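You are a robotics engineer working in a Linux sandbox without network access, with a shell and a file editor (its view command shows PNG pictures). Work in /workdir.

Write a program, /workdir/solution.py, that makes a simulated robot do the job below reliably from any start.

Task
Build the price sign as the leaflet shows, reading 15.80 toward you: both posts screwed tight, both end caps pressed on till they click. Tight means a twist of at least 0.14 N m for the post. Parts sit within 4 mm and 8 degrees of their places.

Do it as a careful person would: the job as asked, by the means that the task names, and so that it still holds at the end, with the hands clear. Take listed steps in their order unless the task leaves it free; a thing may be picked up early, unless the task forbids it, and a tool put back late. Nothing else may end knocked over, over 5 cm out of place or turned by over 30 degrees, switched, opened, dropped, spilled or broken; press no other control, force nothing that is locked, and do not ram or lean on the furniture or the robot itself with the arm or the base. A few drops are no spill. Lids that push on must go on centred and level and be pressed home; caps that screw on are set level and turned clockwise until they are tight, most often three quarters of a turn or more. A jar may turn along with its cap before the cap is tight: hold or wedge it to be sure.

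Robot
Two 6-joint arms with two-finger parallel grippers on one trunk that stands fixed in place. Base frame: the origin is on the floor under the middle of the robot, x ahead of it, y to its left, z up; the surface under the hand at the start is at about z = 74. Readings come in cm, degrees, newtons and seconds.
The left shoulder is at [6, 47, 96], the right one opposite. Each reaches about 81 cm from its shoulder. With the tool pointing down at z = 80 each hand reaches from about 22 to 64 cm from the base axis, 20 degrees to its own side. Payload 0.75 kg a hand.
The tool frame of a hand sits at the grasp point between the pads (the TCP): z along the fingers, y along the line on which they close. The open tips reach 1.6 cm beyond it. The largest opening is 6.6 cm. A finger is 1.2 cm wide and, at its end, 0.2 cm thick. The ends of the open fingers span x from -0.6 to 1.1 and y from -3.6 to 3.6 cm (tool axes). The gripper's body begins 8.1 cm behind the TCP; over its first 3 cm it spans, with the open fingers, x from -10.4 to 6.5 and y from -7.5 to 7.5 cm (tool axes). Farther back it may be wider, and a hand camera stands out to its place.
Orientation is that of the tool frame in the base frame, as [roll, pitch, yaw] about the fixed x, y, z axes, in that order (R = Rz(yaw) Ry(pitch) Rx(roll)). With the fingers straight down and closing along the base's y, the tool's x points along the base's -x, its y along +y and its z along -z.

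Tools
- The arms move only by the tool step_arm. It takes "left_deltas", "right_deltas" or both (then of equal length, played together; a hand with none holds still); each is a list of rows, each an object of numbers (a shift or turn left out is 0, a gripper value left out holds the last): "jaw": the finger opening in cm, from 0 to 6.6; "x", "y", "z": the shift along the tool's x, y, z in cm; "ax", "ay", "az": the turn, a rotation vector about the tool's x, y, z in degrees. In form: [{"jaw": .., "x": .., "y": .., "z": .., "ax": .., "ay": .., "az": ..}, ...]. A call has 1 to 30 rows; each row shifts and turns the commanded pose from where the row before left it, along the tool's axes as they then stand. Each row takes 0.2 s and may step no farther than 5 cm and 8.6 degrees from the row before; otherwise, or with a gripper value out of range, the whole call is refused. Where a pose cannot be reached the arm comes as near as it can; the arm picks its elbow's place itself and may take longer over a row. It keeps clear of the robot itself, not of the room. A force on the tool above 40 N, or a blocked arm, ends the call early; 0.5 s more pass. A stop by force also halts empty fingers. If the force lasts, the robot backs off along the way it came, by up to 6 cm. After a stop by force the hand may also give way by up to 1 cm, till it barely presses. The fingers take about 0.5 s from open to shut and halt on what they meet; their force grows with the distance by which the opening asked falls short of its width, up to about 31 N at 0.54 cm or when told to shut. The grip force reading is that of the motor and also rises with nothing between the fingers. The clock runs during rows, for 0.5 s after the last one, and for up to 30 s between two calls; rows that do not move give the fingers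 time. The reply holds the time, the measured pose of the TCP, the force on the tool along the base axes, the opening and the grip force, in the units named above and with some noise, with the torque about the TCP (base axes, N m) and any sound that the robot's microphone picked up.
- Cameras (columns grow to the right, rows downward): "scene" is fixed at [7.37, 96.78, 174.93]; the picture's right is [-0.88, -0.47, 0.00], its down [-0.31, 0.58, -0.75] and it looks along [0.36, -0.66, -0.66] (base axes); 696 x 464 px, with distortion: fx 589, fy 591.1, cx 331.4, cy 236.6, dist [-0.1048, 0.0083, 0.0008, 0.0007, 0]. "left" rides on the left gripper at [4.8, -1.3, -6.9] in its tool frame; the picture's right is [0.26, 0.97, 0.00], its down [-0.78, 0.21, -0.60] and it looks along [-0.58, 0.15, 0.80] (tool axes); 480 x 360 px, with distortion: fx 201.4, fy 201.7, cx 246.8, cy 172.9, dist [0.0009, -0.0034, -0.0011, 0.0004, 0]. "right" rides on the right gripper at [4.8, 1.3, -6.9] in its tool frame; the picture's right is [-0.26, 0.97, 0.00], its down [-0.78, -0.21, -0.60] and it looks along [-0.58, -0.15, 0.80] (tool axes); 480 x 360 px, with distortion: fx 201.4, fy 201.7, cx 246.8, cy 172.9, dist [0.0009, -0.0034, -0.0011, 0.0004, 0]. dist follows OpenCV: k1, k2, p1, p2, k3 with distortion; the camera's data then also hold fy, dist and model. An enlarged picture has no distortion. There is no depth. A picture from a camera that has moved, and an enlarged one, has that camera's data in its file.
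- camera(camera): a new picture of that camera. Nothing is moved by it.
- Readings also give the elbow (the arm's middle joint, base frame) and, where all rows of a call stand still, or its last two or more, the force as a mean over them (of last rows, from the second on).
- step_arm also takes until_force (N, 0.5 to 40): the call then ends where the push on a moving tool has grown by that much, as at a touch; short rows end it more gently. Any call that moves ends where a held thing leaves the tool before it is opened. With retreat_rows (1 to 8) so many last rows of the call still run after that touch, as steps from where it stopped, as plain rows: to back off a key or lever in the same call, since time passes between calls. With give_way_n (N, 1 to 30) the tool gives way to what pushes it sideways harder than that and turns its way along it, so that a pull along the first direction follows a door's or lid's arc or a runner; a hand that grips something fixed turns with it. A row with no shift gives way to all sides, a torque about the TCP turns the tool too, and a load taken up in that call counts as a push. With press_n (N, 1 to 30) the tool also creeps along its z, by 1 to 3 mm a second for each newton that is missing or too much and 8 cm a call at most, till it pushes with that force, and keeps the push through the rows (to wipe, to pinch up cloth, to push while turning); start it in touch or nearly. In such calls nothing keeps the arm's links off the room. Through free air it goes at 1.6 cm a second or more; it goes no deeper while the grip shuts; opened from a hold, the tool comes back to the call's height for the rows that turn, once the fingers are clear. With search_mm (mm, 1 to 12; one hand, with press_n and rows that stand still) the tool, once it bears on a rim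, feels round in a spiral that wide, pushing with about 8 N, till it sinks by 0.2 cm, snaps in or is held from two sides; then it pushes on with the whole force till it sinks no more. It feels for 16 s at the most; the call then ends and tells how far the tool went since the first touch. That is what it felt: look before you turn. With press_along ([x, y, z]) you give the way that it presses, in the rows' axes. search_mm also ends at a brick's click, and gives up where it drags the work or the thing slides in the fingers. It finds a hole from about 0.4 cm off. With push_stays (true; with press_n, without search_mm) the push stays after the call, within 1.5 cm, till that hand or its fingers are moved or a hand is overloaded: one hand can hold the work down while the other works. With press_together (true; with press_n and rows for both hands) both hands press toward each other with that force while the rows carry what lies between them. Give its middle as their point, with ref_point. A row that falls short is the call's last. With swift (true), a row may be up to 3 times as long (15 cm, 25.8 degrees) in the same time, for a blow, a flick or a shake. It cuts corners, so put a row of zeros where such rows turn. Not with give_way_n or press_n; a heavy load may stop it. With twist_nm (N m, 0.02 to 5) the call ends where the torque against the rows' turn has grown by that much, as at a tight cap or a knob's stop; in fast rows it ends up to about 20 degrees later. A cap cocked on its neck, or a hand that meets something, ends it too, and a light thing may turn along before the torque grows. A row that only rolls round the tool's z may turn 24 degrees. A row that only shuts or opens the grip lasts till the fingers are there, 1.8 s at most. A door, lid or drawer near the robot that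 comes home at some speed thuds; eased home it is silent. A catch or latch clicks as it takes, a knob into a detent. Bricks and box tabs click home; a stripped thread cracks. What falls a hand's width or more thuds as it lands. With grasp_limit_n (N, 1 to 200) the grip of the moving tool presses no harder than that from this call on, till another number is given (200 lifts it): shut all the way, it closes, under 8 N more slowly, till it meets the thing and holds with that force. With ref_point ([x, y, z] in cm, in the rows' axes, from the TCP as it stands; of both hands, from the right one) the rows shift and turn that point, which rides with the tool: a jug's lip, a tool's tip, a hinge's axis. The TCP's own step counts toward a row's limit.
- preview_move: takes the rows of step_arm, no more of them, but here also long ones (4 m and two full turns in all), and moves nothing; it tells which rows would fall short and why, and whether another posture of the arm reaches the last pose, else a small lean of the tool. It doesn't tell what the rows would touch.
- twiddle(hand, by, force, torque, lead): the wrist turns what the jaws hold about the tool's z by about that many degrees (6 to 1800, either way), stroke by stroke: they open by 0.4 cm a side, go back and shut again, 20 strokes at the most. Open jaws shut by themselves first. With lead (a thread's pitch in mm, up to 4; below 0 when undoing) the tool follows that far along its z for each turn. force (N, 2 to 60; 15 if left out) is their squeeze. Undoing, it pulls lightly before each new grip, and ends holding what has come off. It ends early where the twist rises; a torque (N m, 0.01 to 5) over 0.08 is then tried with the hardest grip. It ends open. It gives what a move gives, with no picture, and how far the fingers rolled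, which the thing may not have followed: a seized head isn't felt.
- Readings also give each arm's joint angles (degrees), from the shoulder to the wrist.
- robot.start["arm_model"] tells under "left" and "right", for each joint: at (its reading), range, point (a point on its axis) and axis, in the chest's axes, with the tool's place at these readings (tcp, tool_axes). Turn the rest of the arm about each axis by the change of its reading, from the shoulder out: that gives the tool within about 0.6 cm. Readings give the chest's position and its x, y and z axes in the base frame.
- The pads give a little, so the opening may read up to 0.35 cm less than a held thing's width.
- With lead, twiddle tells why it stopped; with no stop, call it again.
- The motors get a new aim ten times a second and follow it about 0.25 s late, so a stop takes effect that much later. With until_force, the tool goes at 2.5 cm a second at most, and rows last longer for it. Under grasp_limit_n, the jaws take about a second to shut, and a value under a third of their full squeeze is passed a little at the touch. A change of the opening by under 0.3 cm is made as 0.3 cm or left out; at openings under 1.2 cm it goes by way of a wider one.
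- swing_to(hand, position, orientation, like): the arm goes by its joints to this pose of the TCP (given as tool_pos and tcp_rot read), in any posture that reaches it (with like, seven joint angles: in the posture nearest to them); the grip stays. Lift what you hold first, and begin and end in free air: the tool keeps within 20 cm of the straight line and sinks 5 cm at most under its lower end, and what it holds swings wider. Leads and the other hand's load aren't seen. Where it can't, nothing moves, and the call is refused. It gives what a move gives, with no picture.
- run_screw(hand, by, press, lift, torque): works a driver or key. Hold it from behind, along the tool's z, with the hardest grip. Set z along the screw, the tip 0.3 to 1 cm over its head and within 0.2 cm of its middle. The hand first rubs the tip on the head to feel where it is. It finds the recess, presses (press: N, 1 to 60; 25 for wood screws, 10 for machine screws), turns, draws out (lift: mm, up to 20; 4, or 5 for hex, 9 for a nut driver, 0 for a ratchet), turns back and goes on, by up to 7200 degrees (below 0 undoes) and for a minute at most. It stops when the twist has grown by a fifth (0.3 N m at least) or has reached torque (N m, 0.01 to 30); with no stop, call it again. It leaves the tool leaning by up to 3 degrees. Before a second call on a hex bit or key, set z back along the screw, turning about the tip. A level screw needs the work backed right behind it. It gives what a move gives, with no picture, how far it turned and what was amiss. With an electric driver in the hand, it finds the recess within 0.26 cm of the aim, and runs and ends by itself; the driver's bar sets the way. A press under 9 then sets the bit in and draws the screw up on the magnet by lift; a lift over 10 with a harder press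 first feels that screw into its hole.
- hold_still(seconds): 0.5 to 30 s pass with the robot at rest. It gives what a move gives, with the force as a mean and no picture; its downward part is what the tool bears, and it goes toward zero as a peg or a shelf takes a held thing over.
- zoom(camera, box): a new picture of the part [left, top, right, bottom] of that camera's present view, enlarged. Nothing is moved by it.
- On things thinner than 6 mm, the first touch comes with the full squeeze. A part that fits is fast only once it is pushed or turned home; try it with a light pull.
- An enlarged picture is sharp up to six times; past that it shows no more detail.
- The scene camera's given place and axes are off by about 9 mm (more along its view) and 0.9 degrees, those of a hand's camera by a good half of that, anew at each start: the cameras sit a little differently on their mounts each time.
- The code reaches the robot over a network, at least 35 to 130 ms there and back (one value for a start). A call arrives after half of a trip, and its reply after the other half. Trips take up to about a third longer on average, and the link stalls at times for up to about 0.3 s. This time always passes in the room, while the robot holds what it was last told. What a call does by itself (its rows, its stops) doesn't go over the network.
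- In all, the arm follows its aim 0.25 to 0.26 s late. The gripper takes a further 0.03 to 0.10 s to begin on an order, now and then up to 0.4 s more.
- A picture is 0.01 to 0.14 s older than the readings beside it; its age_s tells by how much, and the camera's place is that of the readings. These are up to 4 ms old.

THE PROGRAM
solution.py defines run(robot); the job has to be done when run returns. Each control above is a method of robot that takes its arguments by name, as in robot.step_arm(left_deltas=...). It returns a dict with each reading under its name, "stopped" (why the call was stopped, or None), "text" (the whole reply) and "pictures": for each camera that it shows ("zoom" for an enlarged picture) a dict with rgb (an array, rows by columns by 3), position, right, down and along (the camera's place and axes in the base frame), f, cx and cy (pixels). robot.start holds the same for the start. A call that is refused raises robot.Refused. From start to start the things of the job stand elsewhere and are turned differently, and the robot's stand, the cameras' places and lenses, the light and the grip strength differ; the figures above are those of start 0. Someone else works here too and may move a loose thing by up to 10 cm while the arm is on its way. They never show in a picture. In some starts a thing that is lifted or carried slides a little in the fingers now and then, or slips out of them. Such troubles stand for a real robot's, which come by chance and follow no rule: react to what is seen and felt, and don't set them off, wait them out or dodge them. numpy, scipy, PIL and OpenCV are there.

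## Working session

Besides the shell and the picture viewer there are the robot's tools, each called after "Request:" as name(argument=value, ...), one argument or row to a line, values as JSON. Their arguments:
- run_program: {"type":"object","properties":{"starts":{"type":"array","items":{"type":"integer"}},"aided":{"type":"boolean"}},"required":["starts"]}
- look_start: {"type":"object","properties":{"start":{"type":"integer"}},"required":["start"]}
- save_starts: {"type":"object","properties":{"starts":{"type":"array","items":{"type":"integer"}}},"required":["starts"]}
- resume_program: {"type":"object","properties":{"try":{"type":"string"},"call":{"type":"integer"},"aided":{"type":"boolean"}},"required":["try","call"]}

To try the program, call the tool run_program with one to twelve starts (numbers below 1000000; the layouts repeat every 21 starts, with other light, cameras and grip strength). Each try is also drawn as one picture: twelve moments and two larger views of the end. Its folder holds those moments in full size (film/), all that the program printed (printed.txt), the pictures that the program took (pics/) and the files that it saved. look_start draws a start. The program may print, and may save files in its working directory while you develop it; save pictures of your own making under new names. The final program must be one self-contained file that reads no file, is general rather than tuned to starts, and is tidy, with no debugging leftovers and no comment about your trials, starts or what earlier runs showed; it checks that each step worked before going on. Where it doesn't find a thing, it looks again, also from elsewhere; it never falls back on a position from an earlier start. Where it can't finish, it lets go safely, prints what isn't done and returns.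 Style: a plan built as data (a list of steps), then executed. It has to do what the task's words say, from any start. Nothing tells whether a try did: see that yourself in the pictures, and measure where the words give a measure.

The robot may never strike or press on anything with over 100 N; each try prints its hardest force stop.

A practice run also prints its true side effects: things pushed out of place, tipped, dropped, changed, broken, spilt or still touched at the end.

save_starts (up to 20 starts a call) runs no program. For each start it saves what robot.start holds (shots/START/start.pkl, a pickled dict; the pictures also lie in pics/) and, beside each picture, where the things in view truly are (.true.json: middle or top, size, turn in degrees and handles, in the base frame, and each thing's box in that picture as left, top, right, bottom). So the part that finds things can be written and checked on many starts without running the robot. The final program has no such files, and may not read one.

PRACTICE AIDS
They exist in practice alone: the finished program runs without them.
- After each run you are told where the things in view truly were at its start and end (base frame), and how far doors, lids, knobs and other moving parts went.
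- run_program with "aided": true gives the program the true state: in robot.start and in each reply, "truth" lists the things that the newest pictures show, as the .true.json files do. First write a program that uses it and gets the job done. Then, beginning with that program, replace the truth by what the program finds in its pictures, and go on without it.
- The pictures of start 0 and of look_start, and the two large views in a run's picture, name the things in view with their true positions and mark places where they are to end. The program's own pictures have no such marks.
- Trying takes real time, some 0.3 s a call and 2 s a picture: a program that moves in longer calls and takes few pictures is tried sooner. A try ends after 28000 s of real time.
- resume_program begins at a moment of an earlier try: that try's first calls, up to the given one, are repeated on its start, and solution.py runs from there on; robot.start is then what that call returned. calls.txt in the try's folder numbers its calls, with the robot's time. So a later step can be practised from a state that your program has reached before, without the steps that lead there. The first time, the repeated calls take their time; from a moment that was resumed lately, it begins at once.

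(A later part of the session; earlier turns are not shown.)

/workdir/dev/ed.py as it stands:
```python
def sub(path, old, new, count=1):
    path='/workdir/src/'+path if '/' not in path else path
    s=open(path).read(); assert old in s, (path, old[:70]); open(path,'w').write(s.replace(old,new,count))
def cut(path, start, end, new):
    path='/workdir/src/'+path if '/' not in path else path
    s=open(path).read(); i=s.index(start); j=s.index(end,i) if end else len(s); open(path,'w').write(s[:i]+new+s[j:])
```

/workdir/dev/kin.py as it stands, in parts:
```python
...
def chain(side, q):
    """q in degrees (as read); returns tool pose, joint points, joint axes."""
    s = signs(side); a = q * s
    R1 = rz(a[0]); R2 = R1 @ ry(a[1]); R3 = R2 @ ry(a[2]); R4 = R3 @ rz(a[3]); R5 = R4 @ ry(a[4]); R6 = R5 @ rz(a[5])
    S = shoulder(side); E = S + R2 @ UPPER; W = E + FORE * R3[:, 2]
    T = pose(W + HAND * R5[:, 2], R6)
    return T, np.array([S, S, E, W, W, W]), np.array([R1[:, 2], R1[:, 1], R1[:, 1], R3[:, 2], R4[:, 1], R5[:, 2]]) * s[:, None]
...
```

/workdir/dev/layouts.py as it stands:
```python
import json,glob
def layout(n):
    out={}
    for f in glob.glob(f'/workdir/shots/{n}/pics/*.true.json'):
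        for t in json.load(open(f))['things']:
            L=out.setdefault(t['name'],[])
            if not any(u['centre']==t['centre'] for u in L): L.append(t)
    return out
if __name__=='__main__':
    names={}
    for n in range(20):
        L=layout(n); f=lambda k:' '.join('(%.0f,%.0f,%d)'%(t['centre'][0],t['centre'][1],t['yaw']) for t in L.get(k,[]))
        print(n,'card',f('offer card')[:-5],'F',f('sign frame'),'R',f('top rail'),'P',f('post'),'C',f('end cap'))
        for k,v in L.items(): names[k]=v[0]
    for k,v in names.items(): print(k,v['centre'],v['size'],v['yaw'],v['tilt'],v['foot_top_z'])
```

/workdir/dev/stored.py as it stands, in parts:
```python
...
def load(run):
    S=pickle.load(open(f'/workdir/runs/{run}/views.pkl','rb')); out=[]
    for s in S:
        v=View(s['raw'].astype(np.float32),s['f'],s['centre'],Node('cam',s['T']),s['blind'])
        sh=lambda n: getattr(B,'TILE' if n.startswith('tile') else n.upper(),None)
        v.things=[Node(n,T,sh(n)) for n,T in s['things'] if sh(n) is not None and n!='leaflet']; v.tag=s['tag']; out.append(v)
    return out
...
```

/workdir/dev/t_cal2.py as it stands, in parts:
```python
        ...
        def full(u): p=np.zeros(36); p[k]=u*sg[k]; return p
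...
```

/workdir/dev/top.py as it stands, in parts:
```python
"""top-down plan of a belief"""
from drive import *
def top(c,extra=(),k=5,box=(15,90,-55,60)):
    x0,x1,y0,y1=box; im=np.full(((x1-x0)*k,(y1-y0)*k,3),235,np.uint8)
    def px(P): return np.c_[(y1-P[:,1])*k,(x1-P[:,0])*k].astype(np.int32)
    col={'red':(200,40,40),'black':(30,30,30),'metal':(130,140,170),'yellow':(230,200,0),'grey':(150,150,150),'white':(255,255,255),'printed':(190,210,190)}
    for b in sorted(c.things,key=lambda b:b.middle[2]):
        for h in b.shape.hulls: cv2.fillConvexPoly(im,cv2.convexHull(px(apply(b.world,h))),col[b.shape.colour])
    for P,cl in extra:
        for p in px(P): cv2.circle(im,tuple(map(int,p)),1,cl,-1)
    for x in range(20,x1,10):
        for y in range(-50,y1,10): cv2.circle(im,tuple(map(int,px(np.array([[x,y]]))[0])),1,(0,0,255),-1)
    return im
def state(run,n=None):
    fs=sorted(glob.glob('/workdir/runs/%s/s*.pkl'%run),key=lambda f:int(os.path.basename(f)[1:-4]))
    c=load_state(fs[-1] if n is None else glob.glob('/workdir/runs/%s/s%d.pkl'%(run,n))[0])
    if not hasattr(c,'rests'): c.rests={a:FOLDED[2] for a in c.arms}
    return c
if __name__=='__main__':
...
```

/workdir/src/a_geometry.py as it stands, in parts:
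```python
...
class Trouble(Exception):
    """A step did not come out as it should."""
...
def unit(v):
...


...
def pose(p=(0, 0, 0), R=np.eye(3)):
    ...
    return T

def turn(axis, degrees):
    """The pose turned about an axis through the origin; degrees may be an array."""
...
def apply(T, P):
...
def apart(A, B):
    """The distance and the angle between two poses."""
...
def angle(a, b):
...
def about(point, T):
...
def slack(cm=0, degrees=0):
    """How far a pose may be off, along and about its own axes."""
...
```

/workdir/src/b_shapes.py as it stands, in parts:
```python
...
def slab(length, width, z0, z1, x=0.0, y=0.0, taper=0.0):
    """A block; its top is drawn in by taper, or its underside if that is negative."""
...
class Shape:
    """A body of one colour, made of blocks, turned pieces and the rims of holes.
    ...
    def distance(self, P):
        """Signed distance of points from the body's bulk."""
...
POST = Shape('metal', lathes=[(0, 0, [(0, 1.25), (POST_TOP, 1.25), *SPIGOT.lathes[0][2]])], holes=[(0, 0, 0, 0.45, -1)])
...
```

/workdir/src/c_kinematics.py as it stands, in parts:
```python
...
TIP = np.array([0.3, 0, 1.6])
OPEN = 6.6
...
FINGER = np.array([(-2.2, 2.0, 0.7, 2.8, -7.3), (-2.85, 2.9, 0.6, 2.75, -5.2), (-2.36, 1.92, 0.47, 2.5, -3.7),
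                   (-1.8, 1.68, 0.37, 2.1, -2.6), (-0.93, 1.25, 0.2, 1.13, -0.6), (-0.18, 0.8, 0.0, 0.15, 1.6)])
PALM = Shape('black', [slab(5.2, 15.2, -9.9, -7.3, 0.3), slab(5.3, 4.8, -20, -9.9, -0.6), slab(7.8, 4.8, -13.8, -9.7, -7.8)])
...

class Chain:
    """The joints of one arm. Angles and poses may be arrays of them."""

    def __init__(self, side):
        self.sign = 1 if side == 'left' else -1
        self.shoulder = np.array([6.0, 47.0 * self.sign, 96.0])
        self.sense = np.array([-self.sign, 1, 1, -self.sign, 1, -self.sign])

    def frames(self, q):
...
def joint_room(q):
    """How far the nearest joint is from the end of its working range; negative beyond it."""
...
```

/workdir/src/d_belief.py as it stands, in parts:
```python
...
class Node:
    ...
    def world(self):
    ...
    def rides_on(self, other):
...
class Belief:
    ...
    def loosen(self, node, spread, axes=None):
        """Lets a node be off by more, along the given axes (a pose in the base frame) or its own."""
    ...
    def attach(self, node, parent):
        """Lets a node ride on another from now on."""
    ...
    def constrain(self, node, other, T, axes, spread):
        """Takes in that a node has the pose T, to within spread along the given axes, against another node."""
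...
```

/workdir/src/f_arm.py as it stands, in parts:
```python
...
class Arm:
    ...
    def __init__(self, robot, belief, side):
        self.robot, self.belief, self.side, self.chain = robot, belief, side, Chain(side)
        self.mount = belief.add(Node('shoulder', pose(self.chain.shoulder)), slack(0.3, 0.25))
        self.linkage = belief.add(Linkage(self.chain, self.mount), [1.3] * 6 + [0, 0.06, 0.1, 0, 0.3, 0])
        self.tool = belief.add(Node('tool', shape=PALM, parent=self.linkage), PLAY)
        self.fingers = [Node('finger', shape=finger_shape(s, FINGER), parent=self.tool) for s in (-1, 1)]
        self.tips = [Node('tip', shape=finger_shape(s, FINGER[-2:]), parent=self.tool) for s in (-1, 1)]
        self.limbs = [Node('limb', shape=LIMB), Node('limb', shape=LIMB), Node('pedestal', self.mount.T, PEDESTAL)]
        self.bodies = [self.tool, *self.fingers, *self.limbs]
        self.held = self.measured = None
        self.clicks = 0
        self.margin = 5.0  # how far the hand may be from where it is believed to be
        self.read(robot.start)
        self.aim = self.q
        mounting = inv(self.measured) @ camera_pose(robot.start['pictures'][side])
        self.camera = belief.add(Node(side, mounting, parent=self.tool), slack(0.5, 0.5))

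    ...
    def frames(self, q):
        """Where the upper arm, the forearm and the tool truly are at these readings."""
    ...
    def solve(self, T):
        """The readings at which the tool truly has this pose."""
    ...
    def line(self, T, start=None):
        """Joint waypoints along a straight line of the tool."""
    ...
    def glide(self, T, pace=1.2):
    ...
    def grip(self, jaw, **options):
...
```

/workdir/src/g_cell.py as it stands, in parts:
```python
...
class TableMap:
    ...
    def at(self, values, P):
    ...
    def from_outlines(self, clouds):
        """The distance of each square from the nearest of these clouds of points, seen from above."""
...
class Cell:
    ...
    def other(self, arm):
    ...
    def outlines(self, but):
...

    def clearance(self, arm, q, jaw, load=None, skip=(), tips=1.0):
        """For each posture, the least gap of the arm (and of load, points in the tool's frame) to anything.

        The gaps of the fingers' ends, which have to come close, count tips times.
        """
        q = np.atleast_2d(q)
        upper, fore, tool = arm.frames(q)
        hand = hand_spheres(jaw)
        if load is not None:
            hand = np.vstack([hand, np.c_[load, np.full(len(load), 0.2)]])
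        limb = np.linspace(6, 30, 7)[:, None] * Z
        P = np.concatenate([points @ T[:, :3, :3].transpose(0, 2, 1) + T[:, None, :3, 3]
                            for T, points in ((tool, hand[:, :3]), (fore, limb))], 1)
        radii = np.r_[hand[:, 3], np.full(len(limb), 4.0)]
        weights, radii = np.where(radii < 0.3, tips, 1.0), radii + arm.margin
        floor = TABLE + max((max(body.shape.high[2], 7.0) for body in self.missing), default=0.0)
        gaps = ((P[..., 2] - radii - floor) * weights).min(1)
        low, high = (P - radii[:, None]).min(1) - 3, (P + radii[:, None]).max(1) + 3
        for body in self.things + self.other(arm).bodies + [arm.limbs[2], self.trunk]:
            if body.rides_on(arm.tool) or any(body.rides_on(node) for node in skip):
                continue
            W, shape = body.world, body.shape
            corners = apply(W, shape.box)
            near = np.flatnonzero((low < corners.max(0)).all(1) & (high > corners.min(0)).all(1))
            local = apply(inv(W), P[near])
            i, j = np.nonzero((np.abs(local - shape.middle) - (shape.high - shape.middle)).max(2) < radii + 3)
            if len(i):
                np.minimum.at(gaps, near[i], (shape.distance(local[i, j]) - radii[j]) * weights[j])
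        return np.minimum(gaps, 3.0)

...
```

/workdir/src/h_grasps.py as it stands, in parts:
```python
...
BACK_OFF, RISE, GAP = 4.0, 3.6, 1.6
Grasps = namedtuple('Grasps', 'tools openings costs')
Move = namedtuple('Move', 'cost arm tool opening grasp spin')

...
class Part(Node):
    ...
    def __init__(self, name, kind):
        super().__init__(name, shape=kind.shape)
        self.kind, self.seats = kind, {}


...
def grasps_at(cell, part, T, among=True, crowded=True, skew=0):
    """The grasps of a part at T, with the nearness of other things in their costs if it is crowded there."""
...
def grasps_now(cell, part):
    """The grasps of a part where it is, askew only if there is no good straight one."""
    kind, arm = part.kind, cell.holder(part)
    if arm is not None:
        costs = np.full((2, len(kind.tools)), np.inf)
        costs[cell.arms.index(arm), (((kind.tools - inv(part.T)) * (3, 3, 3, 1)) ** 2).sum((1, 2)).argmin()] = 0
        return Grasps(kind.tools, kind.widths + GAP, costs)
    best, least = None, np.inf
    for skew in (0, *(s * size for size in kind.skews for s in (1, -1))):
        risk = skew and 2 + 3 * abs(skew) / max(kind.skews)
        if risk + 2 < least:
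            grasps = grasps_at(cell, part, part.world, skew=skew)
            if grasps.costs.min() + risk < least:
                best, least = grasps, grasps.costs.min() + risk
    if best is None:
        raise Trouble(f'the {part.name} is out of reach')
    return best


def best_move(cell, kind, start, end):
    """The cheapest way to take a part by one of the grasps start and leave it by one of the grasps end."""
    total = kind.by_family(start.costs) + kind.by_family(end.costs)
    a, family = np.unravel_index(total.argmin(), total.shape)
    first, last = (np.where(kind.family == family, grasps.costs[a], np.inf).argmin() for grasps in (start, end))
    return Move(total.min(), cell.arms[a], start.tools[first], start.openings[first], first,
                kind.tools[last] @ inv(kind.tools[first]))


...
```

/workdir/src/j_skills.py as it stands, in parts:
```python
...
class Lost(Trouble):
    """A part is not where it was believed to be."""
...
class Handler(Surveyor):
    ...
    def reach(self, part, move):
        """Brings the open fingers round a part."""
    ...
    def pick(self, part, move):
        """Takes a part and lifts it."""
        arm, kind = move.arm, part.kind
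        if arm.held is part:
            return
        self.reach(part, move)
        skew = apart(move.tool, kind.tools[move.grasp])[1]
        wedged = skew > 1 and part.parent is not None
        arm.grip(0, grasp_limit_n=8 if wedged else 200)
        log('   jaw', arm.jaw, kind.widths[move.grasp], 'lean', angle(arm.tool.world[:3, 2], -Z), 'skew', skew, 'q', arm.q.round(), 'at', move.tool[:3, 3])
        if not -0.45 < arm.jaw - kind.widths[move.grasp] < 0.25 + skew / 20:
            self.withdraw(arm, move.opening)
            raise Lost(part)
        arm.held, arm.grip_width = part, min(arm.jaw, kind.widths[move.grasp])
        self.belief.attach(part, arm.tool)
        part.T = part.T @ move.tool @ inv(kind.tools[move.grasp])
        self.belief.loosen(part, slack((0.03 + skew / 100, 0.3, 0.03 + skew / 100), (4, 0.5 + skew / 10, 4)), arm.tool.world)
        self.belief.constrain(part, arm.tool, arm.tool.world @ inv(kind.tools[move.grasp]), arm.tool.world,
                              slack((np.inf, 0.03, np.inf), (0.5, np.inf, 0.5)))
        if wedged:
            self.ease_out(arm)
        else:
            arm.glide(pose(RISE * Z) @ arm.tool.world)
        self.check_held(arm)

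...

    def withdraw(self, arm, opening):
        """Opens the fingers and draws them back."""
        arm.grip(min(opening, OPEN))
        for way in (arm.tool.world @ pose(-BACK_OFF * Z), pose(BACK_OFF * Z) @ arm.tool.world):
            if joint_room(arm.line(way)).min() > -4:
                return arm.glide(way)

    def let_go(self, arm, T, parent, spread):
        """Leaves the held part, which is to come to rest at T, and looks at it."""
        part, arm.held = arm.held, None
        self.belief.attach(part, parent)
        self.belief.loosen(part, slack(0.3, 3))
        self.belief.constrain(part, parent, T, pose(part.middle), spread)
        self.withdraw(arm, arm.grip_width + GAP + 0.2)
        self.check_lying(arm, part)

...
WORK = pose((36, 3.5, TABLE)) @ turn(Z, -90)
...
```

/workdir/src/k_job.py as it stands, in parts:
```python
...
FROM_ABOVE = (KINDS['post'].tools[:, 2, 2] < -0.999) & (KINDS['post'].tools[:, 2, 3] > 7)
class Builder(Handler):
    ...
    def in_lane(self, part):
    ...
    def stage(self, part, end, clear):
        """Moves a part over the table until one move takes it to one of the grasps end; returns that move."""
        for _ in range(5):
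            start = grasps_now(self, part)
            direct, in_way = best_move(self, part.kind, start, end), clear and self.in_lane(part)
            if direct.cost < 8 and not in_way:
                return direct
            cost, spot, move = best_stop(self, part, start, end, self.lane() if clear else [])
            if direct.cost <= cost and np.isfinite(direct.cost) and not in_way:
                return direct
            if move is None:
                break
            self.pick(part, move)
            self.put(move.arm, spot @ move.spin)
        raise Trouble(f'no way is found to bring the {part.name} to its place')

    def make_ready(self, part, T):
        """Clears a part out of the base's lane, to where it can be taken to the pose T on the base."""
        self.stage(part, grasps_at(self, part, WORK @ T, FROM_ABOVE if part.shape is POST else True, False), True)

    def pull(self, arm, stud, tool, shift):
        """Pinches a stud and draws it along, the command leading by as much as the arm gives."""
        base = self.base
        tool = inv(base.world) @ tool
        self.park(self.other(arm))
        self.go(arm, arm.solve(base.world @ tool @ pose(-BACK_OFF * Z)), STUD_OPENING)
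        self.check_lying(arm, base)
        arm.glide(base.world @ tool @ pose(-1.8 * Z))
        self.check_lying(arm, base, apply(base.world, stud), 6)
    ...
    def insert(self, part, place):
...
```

View /tmp/m.png

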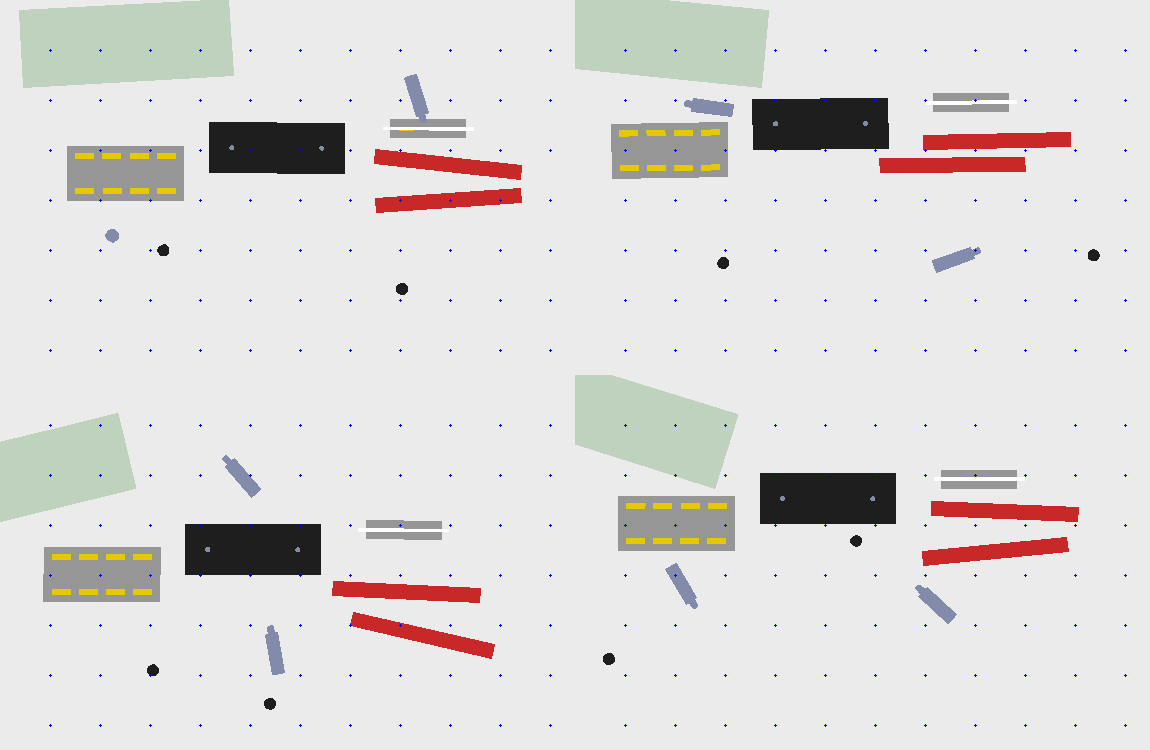

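```bash
cd /workdir/dev; cat exp.py | head -50; cat > x_tight.py <<'E'
"""offline: best clearance of an exact hand round a lying post"""
from top import *
from scipy.optimize import differential_evolution
def grid(x0,x1,y0,y1,z0,z1,s=0.7):
    a=[np.linspace(l,h,max(2,int((h-l)/s)+1)) for l,h in((x0,x1),(y0,y1),(z0,z1))]
    P=np.array(list(itertools.product(*a))); on=np.zeros(len(P),bool)
    for k,(l,h) in enumerate(((x0,x1),(y0,y1),(z0,z1))): on|=(P[:,k]==l)|(P[:,k]==h)
    return P[on]
def exact(side):
    s=-1.3 if side=='left' else 1.3
    body=np.vstack([grid(-2.3,2.9,-7.6,7.6,-9.9,-7.3,1),grid(4.2,6.4,s-1.2,s+1.2,-9.4,-6.9,.8),grid(-4,2,-2.4,2.4,-20,-9.9,1.5),grid(-11.7,-4,-2.4,2.4,-13.8,-9.7,1.5)])
    F=[]
    for z in np.arange(1.6,-7.3,-0.7):
        x0,x1,i,o=(np.interp(z,FINGER[:,4],FINGER[:,k]) for k in range(4))
        F+=[(x,u,z) for x in np.linspace(x0,x1,4) for u in (i,o)]
    return body,np.array(F)
def evaluate(c,arm,post,v,flip,gap,H,verbose=False,skip=()):
    z,sk,tilt,swing=v; depth=0.3
    a=post.world[:3,2]; side=unit(np.cross(Z,a)); W=pose(post.at+z*a,np.c_[a,side,Z])
    T=W@turn(X,tilt)@turn(Z,sk)@turn(Y,swing)@pose(-depth*Z)@turn(Z,flip)@DOWN@pose(-TIP)
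    q=arm.solve(T)
    if not np.isfinite(q).all(): return -5-np.linalg.norm(T[:3,3]-HAND*T[:3,2]-arm.chain.shoulder)+60
    room=min(joint_room(q),q[2]-Q3)
    s=np.radians(abs(sk)); jaw=2.5/np.cos(s)+1.0*np.tan(s)+gap
    body,F=H; P=apply(T,np.vstack([body,F+(0,jaw/2,0),(F+(0,jaw/2,0))*(1,-1,1)]))
    g={'table':(P[:,2].min()-TABLE)*3}
    for b in c.things:
        if not b.rides_on(post) and b.name not in skip and np.linalg.norm(b.middle-T[:3,3])<b.shape.span/2+22: g[b.name]=b.shape.distance(apply(inv(b.world),P)).min()
    if verbose: print('  v',np.round(v,1),'flip',flip,'lean %.0f'%angle(T[:3,2],-Z),q.round(),'jaw %.1f'%jaw,{k:round(x,2) for k,x in g.items() if x<1.5})
    return min(min(g.values()),1.5)+min(room,0)*0.3-abs(sk)/400
Q3=28
if __name__=='__main__':
  for run,k in(('036_start210',1),('036_start221',0),('036_start225',0)):
    c=state(run); post=max(c.posts,key=lambda p:p.at[0]); arm=c.arms[k]; H=exact(arm.side)
    print(run,post.middle,post.world[:3,2])
    for flip in(0,180):
      for smax in (1,42):
        r=differential_evolution(lambda v:-evaluate(c,arm,post,v,flip,0.6,H),[(0.6+smax/60,7.4-smax/60),(-smax,smax),(-50,50),(-60,60)],popsize=12,maxiter=25,seed=1,polish=False)
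        print('%.2f'%-r.fun,end=''); evaluate(c,arm,post,r.x,flip,0.6,H,True)
E
time python3 x_tight.py
```

```text
from dbg import *
from layouts import layout
from h_grasps import *
def which_layout(robot):
    fr=[t for t in robot.start['truth'] if t['name'] in('sign frame','top rail')]
    for n in range(20):
        L=layout(n)
        if all(np.abs(np.array(L[t['name']][0]['centre'])-t['centre']).max()<0.3 for t in fr): return n,L
def from_truth(c,L):
    def add(name,shape,T,parent=None,sp=slack(0.1,0.5)*ON_TABLE):
        kind=[k for k in KINDS.values() if k.shape is shape]
        n=Part(name,kind[0]) if kind else Node(name,T,shape,parent); n.T,n.parent=T,parent; c.things.append(n); setattr(c,name,n)
        if sp is not None: c.belief.add(n,sp)
        return n
    at=lambda p,yaw: pose((p[0],p[1],TABLE))@turn(Z,yaw)
    card=np.array(L['offer card'][0]['centre']); b=card+[-4,30,0]; tight=slack(0.02,0.05)*ON_TABLE
    base=add('base',BASE,at(b,-90),sp=tight)
    c.studs=[add('stud',STUD,pose((s*STUD_X,0,BASE_TOP)),base,None) for s in(-1,1)]
    rack=add('rack',RACK,at(b+[-5,30,0],-90),sp=tight)
    c.tiles={k:add('tile'+k,TILE,pose((x,y,RACK_TOP)),rack,slack((.03,.03,0),(0.5,0,0.3))) for k,(x,y) in zip('83.10569',RACK_SLOTS)}
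    stand=add('stand',STAND,at(card,-90),sp=tight); add('card',CARD,pose((0,0,STAND_TOP)),stand,slack((.03,.05,0),(1.5,0,0.3))); add('flash',FLASH,pose(),c.card,None)
    for name,key,sh in(('frame','sign frame',FRAME),('rail','top rail',RAIL)): add(name,sh,at(L[key][0]['centre'],L[key][0]['yaw']))
    c.caps=[add('cap',CAP,at(t['centre'],0)) for t in L['end cap']]
    c.posts=[add('post',POST,at(t['centre'],t['yaw'])@pose((-4.8,0,1.25))@turn(Y,90),sp=slack((0,.1,.1),(0.5,0,0))) for t in L['post']]
    add('leaflet',LEAFLET,at(b+[11,40,0],-98),sp=None)
def vantage(c,arm,point,dist,roll,tilt=(0,0)):
    """a posture whose camera sees point from dist away"""
    best=None
    out=unit(np.r_[(point-arm.chain.shoulder)[:2],0]); az=np.degrees(np.arctan2(out[1],out[0]))
    for lean in range(0,70,5):
        R=turn(np.cross(out,Z),lean+tilt[0])@turn(out,tilt[1])@turn(Z,az+roll)@DOWN
        cam=R@arm.camera.T; T=pose(point-cam[:3,3]-dist*(cam[:3,:3]@unit([0,-0.42,1])))@R
        q=arm.solve(T)
        if joint_room(q)>4 and c.clearance(arm,q,OPEN)[0]>2: return q
def calibrate(c,arm,points,save=None):
    for i,(dist,roll,tilt) in enumerate(((36,0,(0,0)),(28,80,(0,15)),(28,-80,(10,-15)),(22,150,(-10,0)),(22,0,(25,0)),(22,-140,(0,10)))):
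        q=vantage(c,arm,points[i%len(points)],dist,roll,tilt)
        if q is None: log('no vantage',i); continue
        c.go(arm,q,OPEN); bodies=[b for b in c.things if b.name not in('leaflet','card','stand')]
        if i==0:
            for w in (6.6,2.0):
                arm.grip(w); v=c.picture(arm.camera,apply(arm.tool.world,TIP),2.0+w/4,fingers_hide=False)
                m=fit(c.belief,v,arm.tips,arm.fingers[:0]); log('tips',w,list(m.values()),twist(arm.camera.T)[:3])
                Image.fromarray(overlay(v,arm.tips,k=1)).save(f'tips_{arm.side}{w}.png')
            arm.grip(OPEN)
        c.look(arm.camera,bodies=bodies)
        log('  q err',arm.linkage.errors[:6],'cam',arm.camera.T[:3,3],'play',twist(arm.tool.T)*[1,1,1,57,57,57],'doubt',c.belief.doubt(arm.tool,c.base)*[1,1,1,57,57,57])
def keep(c,view,store,tag):
    store.append(dict(tag=tag,raw=view.raw.astype(np.float16),f=view.f,centre=view.centre,T=view.camera.world,blind=view.blind,things=[(b.name,b.world) for b in c.things]))
LAG=[]
036_start210 [ 70.14 -23.51  75.25] [-0.96 -0.28  0.  ]
0.22  v [  3.5  -0.7 -24.8  31.2] flip 0 lean 39 [ 14.  68.  42.  34.  42. 169.] jaw 3.1 {'table': np.float64(0.24), 'rail': np.float64(0.53), 'card': np.float64(0.22), 'flash': np.float64(0.87)}
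0.46  v [  2.9 -10.  -16.1  32.6] flip 0 lean 33 [  18.   68.   40.   12.   40. -166.] jaw 3.3 {'table': np.float64(0.83), 'rail': np.float64(1.29), 'card': np.float64(0.48), 'flash': np.float64(1.33)}
0.06  v [  4.3  -0.6 -15.2  28.6] flip 180 lean 32 [16. 68. 39. 19. 45. -1.] jaw 3.1 {'table': np.float64(0.96), 'card': np.float64(0.06), 'flash': np.float64(0.62)}
0.03  v [  4.3 -17.1   0.7  32.1] flip 180 lean 32 [ 25.  67.  40. -19.  45.  39.] jaw 3.5 {'card': np.float64(0.07), 'flash': np.float64(0.14)}
036_start221 [68.6  33.29 75.25] [0.14 0.99 0.  ]
0.60  v [  0.6  -0.3 -21.7 -19.8] flip 0 lean 29 [ 24.  68.  38. -27.  62. 121.] jaw 3.1 {'table': np.float64(0.6), 'rack': np.float64(0.75), 'tile "1"': np.float64(1.19), 'tile "9"': np.float64(0.61)}
0.28  v [  1.3  24.  -24.4 -14.6] flip 0 lean 23 [ 21.  66.  38. -18.  61. 138.] jaw 3.8 {'table': np.float64(0.51), 'rack': np.float64(0.38), 'tile "9"': np.float64(0.34)}
0.77  v [  0.6  -0.1 -19.9 -14.7] flip 180 lean 25 [ 23.  67.  37. -20.  61. -64.] jaw 3.1 {'table': np.float64(0.85), 'rack': np.float64(0.77), 'tile "1"': np.float64(1.07), 'tile "9"': np.float64(0.77)}
0.63  v [  1.4  42.  -17.5  -2.2] flip 180 lean 16 [ 17.  66.  37.  -3.  61. -37.] jaw 4.9 {'table': np.float64(0.91), 'rack': np.float64(0.73), 'tile "9"': np.float64(0.98)}
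036_start225 [70.   11.95 75.25] [ 0.75  0.66 -0.  ]
-0.39  v [  0.6   0.1 -39.7  -9.6] flip 0 lean 41 [31. 68. 43.  1. 30. 72.] jaw 3.1 {'table': np.float64(-0.39), 'base': np.float64(1.17)}
0.39  v [  1.5 -41.7 -15.6 -38.9] flip 0 lean 50 [ 37.  68.  47. -53.  27.  78.] jaw 4.8 {'table': np.float64(0.51), 'base': np.float64(0.55)}
-0.33  v [  0.6   0.  -39.4  -7.5] flip 180 lean 40 [  32.   68.   43.    5.   31. -111.] jaw 3.1 {'table': np.float64(-0.32), 'base': np.float64(0.98)}
-0.42  v [  1.3  -0.1 -41.4  -6.1] flip 180 lean 42 [  30.   68.   44.   11.   29. -118.] jaw 3.1 {'table': np.float64(-0.42), 'base': np.float64(1.01)}
real	0m29.405s
user	0m29.414s
sys	0m0.081s
```

```bash
cd /workdir; cat dev/ed.py; python3 - <<'E'
import pickle
s=pickle.load(open('shots/100/start.pkl','rb'))
m=s['arm_model']['right']
for j in (m['joints'] if 'joints' in m else []): print(j['range'],end=' ')
E
grep -n "hand_spheres\|move\.\|\.grasp\b" src/*.py | cut -c1-170; cat dev/summ.sh; cat dev/stub_full.py
```

```text
def sub(path, old, new, count=1):
    path='/workdir/src/'+path if '/' not in path else path
    s=open(path).read(); assert old in s, (path, old[:70]); open(path,'w').write(s.replace(old,new,count))
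def cut(path, start, end, new):
    path='/workdir/src/'+path if '/' not in path else path
    s=open(path).read(); i=s.index(start); j=s.index(end,i) if end else len(s); open(path,'w').write(s[:i]+new+s[j:])
src/c_kinematics.py:23:def hand_spheres(jaw):
src/g_cell.py:164:        hand = hand_spheres(jaw)
src/h_grasps.py:25:            spheres = hand_spheres(width + GAP)
src/h_grasps.py:74:    spheres = hand_spheres(jaw)
src/h_grasps.py:161:    """The first stop on the cheapest way over spots on the table to one of the grasps end: cost, pose and move."""
src/j_skills.py:75:        arm = move.arm
src/j_skills.py:78:            return part.world @ move.tool @ pose(-back * Z)
src/j_skills.py:81:        self.go(arm, arm.solve(tool(BACK_OFF)), move.opening)
src/j_skills.py:90:        arm, kind = move.arm, part.kind
src/j_skills.py:94:        skew = apart(move.tool, kind.tools[move.grasp])[1]
src/j_skills.py:97:        log('   jaw', arm.jaw, kind.widths[move.grasp], 'lean', angle(arm.tool.world[:3, 2], -Z), 'skew', skew, 'q', arm.q.round(), 'at', move.tool[:3,
src/j_skills.py:98:        if not -0.45 < arm.jaw - kind.widths[move.grasp] < 0.25 + skew / 20:
src/j_skills.py:99:            self.withdraw(arm, move.opening)
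src/j_skills.py:101:        arm.held, arm.grip_width = part, min(arm.jaw, kind.widths[move.grasp])
src/j_skills.py:103:        part.T = part.T @ move.tool @ inv(kind.tools[move.grasp])
src/j_skills.py:105:        self.belief.constrain(part, arm.tool, arm.tool.world @ inv(kind.tools[move.grasp]), arm.tool.world,
src/k_job.py:21:        """Moves a part over the table until one move takes it to one of the grasps end; returns that move."""
src/k_job.py:33:            self.put(move.arm, spot @ move.spin)
src/k_job.py:92:        self.lower(move.arm, place, move.spin)
src/k_job.py:93:        return move.arm, place.T @ move.spin
src/k_job.py:138:            return move.arm
#!/bin/bash
# summary of a run's logs
for d in /workdir/runs/$1_start*; do echo "== ${d##*/} $(grep '## end' $d/log.txt)"; grep -E "^!!|heard|stopped in|blocked" $d/log.txt | sed -e "s/(the reading.*//" | cut -c1-${2:-150} | uniq -c | head -${3:-14}; done
import sys; sys.path.insert(0,'/workdir/dev')
from drive import *
def run(robot):
    drive(robot)
```

```bash
cd /workdir; python3 - <<'E'
import pickle
s=pickle.load(open('shots/100/start.pkl','rb'))
m=s['arm_model']['right']
print(type(m), list(m)[:10] if isinstance(m,dict) else '')
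print(str(m)[:900])
E
diff -rq src src_bak4
```

```text
<class 'dict'> ['at', 'range', 'point', 'axis', 'slides', 'tcp', 'tool_axes']
{'at': [22.49, 11.37, 0.0, 87.09, 0.08, 82.25, 22.32], 'range': [[-175.0, 175.0], [-104.0, 70.0], [0.0, 0.0], [2.0, 178.0], [-175.0, 175.0], [-105.0, 126.0], [-175.0, 175.0]], 'point': [[6.0, -47.0, -4.81], [6.0, -47.0, 0.0], [6.0, -47.0, 0.0], [16.86, -42.5, 28.24], [35.14, -34.93, 25.29], [44.28, -31.15, 23.82], [44.15, -31.19, 13.35]], 'axis': [[0.0, 0.0, 1.0], [-0.3826, 0.9239, 0.0], [0.0, 0.0, 0.0], [-0.3826, 0.9239, 0.0], [0.9139, 0.3784, -0.1471], [-0.3824, 0.924, 0.0013], [-0.012, -0.0035, -0.9999]], 'slides': [False, False, False, False, False, False, False], 'tcp': [44.04, -31.22, 3.85], 'tool_axes': [[-0.9999, -0.002, 0.0112], [-0.0021, 1.0, -0.0035], [-0.0112, -0.0035, -0.9999]]}
```

```bash
cd /workdir/dev; cat > /tmp/e1.py <<'E'
import sys; sys.path.insert(0,'/workdir/dev')
from ed import *
# ---- hand models
cut('c_kinematics.py','def hand_spheres(jaw):','class Chain:','''def finger_points(heights, across):
    """Points on both fingers: x, y with the jaws shut, z, and the side to which they open."""
    points = []
    for z in heights:
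        x0, x1, inner, outer = (np.interp(z, FINGER[:, 4], FINGER[:, k]) for k in range(4))
        points += [(x, side * u, z, side) for side in (-1, 1) for u in (inner, outer) for x in np.linspace(x0, x1, across(z))]
    return points


def roomy_hand():
    """Spheres (x, y, z, radius, side) that cover the gripper, with a margin that grows away from the tips."""
    spheres = [(x, y, -8.6, 2.0) for x in (-1, 1.6) for y in np.linspace(-6.3, 6.3, 7)]
    spheres += [(5.2, 0, -8.2, 2.6), (-1.3, 0, -11.5, 3.8), (-5.5, 0, -12, 2.8), (-9.3, -0.9, -11.7, 2.8),
                (-9.3, 0.9, -11.7, 2.8), (0, 0, -15, 3.8)]
    fingers = finger_points((1.6, 1.0, 0.3, -0.5, -1.4, -2.3, -3.2, -4.2, -5.2, -6.4), lambda z: 2 if z > 0 else 3)
    return np.array([(*sphere, 0) for sphere in spheres] + [(x, y, z, 0.12 + 0.05 * (1.6 - z), side) for x, y, z, side in fingers])


def exact_hand(sign):
    """The same for points right on the gripper's surface; sign tells the left one from the right one."""
    camera = Shape('black', [slab(2.3, 2.4, -9.4, -6.9, 5.35, -1.3 * sign)])
    fingers = finger_points(np.arange(1.6, -7.3, -0.8), lambda z: 2 if z > 0 else 4)
    return np.array([(*p, 0, 0) for p in (*PALM.skin, *camera.skin)] + [(x, y, z, 0, side) for x, y, z, side in fingers])


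ROOMY_HAND = roomy_hand()


def hand_spheres(jaw, hand=ROOMY_HAND):
    """A hand's spheres (x, y, z, radius) at an opening, or at each of an array of them."""
    return hand[:, :4] + np.multiply.outer(np.divide(jaw, 2), hand[:, 4:] * (0, 1, 0, 0))


''')
cut('g_cell.py','    def clearance(self, arm','        floor = TABLE','''    def clearance(self, arm, q, jaw, load=None, skip=(), tips=1.0, hand=ROOMY_HAND):
        """For each posture, the least gap of the arm (and of load, points in the tool's frame) to anything.

        The gaps of the fingers' ends, which have to come close, count tips times.
        """
        q = np.atleast_2d(q)
        upper, fore, tool = arm.frames(q)
        if load is not None:
            hand = np.vstack([hand, np.c_[load, np.tile((0.2, 0), (len(load), 1))]])
        limb = np.linspace(6, 30, 7)[:, None] * Z
        P = np.concatenate([points @ T[:, :3, :3].transpose(0, 2, 1) + T[:, None, :3, 3]
                            for T, points in ((tool, hand_spheres(jaw, hand)[..., :3]), (fore, limb))], 1)
        radii = np.r_[hand[:, 3], np.full(len(limb), 4.0)] + arm.margin
        weights = np.r_[np.where(hand[:, 2] > -2, tips, 1.0), np.ones(len(limb))]
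''')
# ---- grasps
sub('h_grasps.py',"Move = namedtuple('Move', 'cost arm tool opening grasp spin')","Move = namedtuple('Move', 'cost arm tool opening square width spin away', defaults=[np.eye(4), -Z])")
sub('h_grasps.py','''    return Move(total.min(), cell.arms[a], start.tools[first], start.openings[first], first,
                kind.tools[last] @ inv(kind.tools[first]))
''','''    return Move(total.min(), cell.arms[a], start.tools[first], start.openings[first], kind.tools[first], kind.widths[first],
                kind.tools[last] @ inv(kind.tools[first]))


def tight_move(cell, part):
    """The roomiest way to take a hemmed-in part, sought round the usual grasps with the hand's exact outline."""
    kind, W, draw = part.kind, part.world, cell.random
    length = np.eye(3)[np.argmax(part.shape.high - part.shape.low)]
    room = cell.table.from_outlines(cell.outlines(part))
    room_needed = min(0.5, cell.table.at(room, apply(W, part.shape.footing)).min())
    skew = max(kind.skews, default=0) * (part.parent is None)
    # slide along the part, turn about its axis, swing, draw back, skew, open wider, come in steeper
    low, high = np.array([(-0.7, 0.7), (-8, 8), (-4, 4), (0, 0.35), (-skew, skew), (0.5, GAP), (0, 1)]).T
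    low[1], high[1] = (0, 0) if len(kind.spins) < 3 else (low[1], high[1])

    def moves(k, v):
        spin = turn(Z, v[:, 1]) @ kind.spins[k % len(kind.spins)] @ pose(v[:, :1] * length)
        plain, point, slant = kind.plain[kind.family[k]], kind.points[kind.family[k]], np.radians(np.abs(v[:, 4]))
        square = spin @ plain @ about(TIP, turn(Y, v[:, 2])) @ pose(-v[:, 3:4] * Z)
        askew = about((spin[:, :3, :3] @ point[..., None])[..., 0] + spin[:, :3, 3], turn(W[2, :3], v[:, 4]))
        tools, widths = askew @ square, kind.widths[k]
        along = (widths / 2 * np.tan(slant) + 0.4)[:, None] * length
        pads = [point + v[:, :1] * length + s * along + (widths[:, None] / 2 - 0.15) * plain[:, :3, 1] for s in (-1, 1)]
        turned = W @ askew
        footing = part.shape.footing @ turned[:, :3, :3].transpose(0, 2, 1) + turned[:, None, :3, 3]
        fair = (np.max([part.shape.distance(P) for P in pads], 0) < 0) & (cell.table.at(room, footing).min(1) >= room_needed)
        away = 1.3 * unit((1 - v[:, 6:]) * -Z + v[:, 6:] * (W @ tools)[:, 2, :3])
        return fair, tools, np.minimum(widths / np.cos(slant) + np.tan(slant) + v[:, 5], OPEN), square, widths, away

    best = Move(0.0, *[None] * 5)
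    for arm in cell.arms:
        k, v = draw.integers(len(kind.tools), size=40000), draw.uniform(low, high, (40000, len(low)))
        for spread in np.geomspace(0.3, 0.04, 7):
            fair, tools, openings, square, widths, away = moves(k, v)
            T = W @ tools
            lowest = (T @ np.r_[TIP, 1])[:, 2] - openings / 2 * np.abs(T[:, 2, 1])
            chosen = np.flatnonzero(fair & (lowest > TABLE - 0.2) & (joint_room(arm.solve(T)) > -1))[:500]
            if not len(chosen):
                break
            q = arm.solve(np.array([T[chosen] @ pose(back * away[chosen]) for back in (0, 0.6, 1.5, BACK_OFF)]
                                   + [pose(RISE * Z) @ T[chosen]]))
            gaps = [cell.clearance(arm, np.nan_to_num(station), openings[chosen], skip=cell.other(arm).bodies, tips=3.0, hand=arm.outline)
                    for station in q[:4]]
            costs = (np.abs(v[chosen, 4]) / 400 - np.min(gaps, 0).clip(None, 1)
                     + 0.3 * np.maximum(-1 - joint_room(q).min(0), 0) + 0.1 * np.maximum(30 - q[0, :, 2], 0))
            i = chosen[costs.argmin()]
            if costs.min() < best.cost:
                best = Move(costs.min(), arm, tools[i], openings[i], square[i], widths[i], away=away[i])
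            parents = draw.choice(chosen[np.argsort(costs)[:12]], 900)
            k, v = k[parents], np.clip(v[parents] + spread * (high - low) * draw.normal(size=(900, len(low))), low, high)
    if best.arm is None:
        raise Trouble(f'the {part.name} is out of reach')
    return best
''')
sub('h_grasps.py','''    if best is None:
        raise Trouble(f'the {part.name} is out of reach')
    return best


def best_move''','''    return best


def best_move''')
sub('h_grasps.py','askew only if there is no good straight one."""','askew only if there is no good straight one; None if there is none."""')
sub('f_arm.py',"        self.held = self.measured = None\n","        self.outline = exact_hand(self.chain.sign)\n        self.held = self.measured = None\n")
# ---- skills
sub('j_skills.py',"return part.world @ move.tool @ pose(-back * Z)","return part.world @ move.tool @ pose(back * move.away)")
cut('j_skills.py','        arm, kind = move.arm, part.kind\n        if arm.held is part','        if wedged:','''        arm = move.arm
        if arm.held is part:
            return
        self.reach(part, move)
        skew = apart(move.tool, move.square)[1]
        wedged = skew > 1 and part.parent is not None
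        arm.grip(0, grasp_limit_n=8 if wedged else 200)
        log('   jaw', arm.jaw, move.width, 'lean', angle(arm.tool.world[:3, 2], -Z), 'skew', skew, 'q', arm.q.round(), 'at', move.tool[:3, 3])
        if not -0.45 < arm.jaw - move.width < 0.25 + skew / 20:
            self.withdraw(arm, move.opening)
            raise Lost(part)
        arm.held, arm.grip_width = part, min(arm.jaw, move.width)
        self.belief.attach(part, arm.tool)
        part.T = part.T @ move.tool @ inv(move.square)
        self.belief.loosen(part, slack((0.03 + skew / 100, 0.3, 0.03 + skew / 100), (4, 0.5 + skew / 10, 4)), arm.tool.world)
        self.belief.constrain(part, arm.tool, arm.tool.world @ inv(move.square), arm.tool.world,
                              slack((np.inf, 0.03, np.inf), (0.5, np.inf, 0.5)))
''')
cut('j_skills.py','    def withdraw(self','    def let_go(','''    def withdraw(self, arm, opening):
        """Opens the fingers and draws them back, or straight up where that leaves more room."""
        arm.grip(min(opening, OPEN))
        ways = [way for way in (arm.tool.world @ pose(-BACK_OFF * Z), pose(BACK_OFF * Z) @ arm.tool.world)
                if joint_room(arm.line(way)).min() > -4]
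        if ways:
            arm.glide(max(ways, key=lambda way: min(self.clearance(arm, arm.line(way), arm.jaw, hand=arm.outline).min(), 0)))

''')
sub('k_job.py','''            start = grasps_now(self, part)
            direct''','''            start = grasps_now(self, part)
            if start is None:
                self.pick(part, tight_move(self, part))
                continue
            direct''')
sub('k_job.py','for _ in range(5):\n            start','for _ in range(6):\n            start')
cut('k_job.py','    def make_ready(','    def pull(','''    def make_ready(self, part, T, urgency):
        """Clears a part out of the base's lane, to where it can be taken to the pose T on the base.

        A part that is hemmed in waits for a later, more urgent round, as there may be more room by then.
        """
        if part.ready or urgency + bool(self.in_lane(part)) < 2 and grasps_now(self, part) is None:
            return
        self.stage(part, grasps_at(self, part, WORK @ T, FROM_ABOVE if part.shape is POST else True, False), True)
        part.ready = True

''')
sub('h_grasps.py',"self.kind, self.seats = kind, {}","self.kind, self.seats, self.ready = kind, {}, False")
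E
python3 /tmp/e1.py; cat > x_tight2.py <<'E'
from top import *
def fix(c):
    for a in c.arms: a.outline=exact_hand(a.chain.sign)
    for t in c.everything:
        if isinstance(t,Part) and not hasattr(t,'ready'): t.ready=False
    return c
if __name__=='__main__':
  print(len(exact_hand(1)),len(ROOMY_HAND))
  for run in('036_start210','036_start221','036_start225'):
    c=fix(state(run)); post=max(c.posts,key=lambda p:p.at[0])
    for rep in range(3):
        t=time.time()
        try:
            m=tight_move(c,post); T=post.world@m.tool
            print(run,'%.2f'%m.cost,m.arm.side,'open %.1f'%m.opening,'skew %.0f'%apart(m.tool,m.square)[1],'lean %.0f'%angle(T[:3,2],-Z),apply(m.square,TIP),m.arm.solve(T).round(),'away',T[:3,:3]@m.away,'%.1fs'%(time.time()-t))
        except Trouble as e: print(run,e)
E
python3 x_tight2.py
```

```text
439 128
036_start210 -0.67 right open 3.4 skew 12 lean 34 [-0.02  0.    2.01] [  22.   69.   38.   -8.   39. -152.] away [-0.3  -0.07  1.26] 3.8s
036_start210 -0.21 right open 3.4 skew 5 lean 28 [ 0.09 -0.03  5.14] [16. 69. 34. 17. 53.  5.] away [-0.38 -0.39  1.18] 3.9s
036_start210 -0.49 right open 3.5 skew 12 lean 34 [-0.22  0.03  2.1 ] [  22.   68.   39.   -5.   39. -154.] away [-0.21 -0.06  1.28] 3.7s
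036_start221 -0.97 left open 3.6 skew 12 lean 31 [ 0.08 -0.04  1.71] [ 24.  68.  37. -30.  64. -45.] away [-0.5  -0.42  1.12] 4.9s
036_start221 -0.92 left open 3.5 skew 14 lean 30 [ 0.03 -0.02  1.74] [ 24.  69.  36. -28.  64. -45.] away [-0.35 -0.29  1.22] 4.7s
036_start221 -0.67 left open 3.2 skew 10 lean 24 [-0.28  0.11  0.94] [ 22.  67.  38. -20.  60. -55.] away [-0.47 -0.26  1.18] 5.2s
036_start225 -0.91 left open 4.8 skew 37 lean 50 [ 0.05 -0.01  1.62] [ 38.  69.  45. -53.  32.  82.] away [-0.79  0.1   1.03] 3.3s
036_start225 -0.71 left open 3.0 skew 0 lean 39 [ 0.08 -0.06  1.72] [32. 69. 39. -8. 34. 79.] away [-0.58  0.3   1.12] 4.0s
036_start225 -0.79 left open 5.2 skew 42 lean 40 [ 0.07 -0.02  2.13] [  34.   69.   40.  -20.   34. -132.] away [-0.24  0.08  1.27] 3.9s
```

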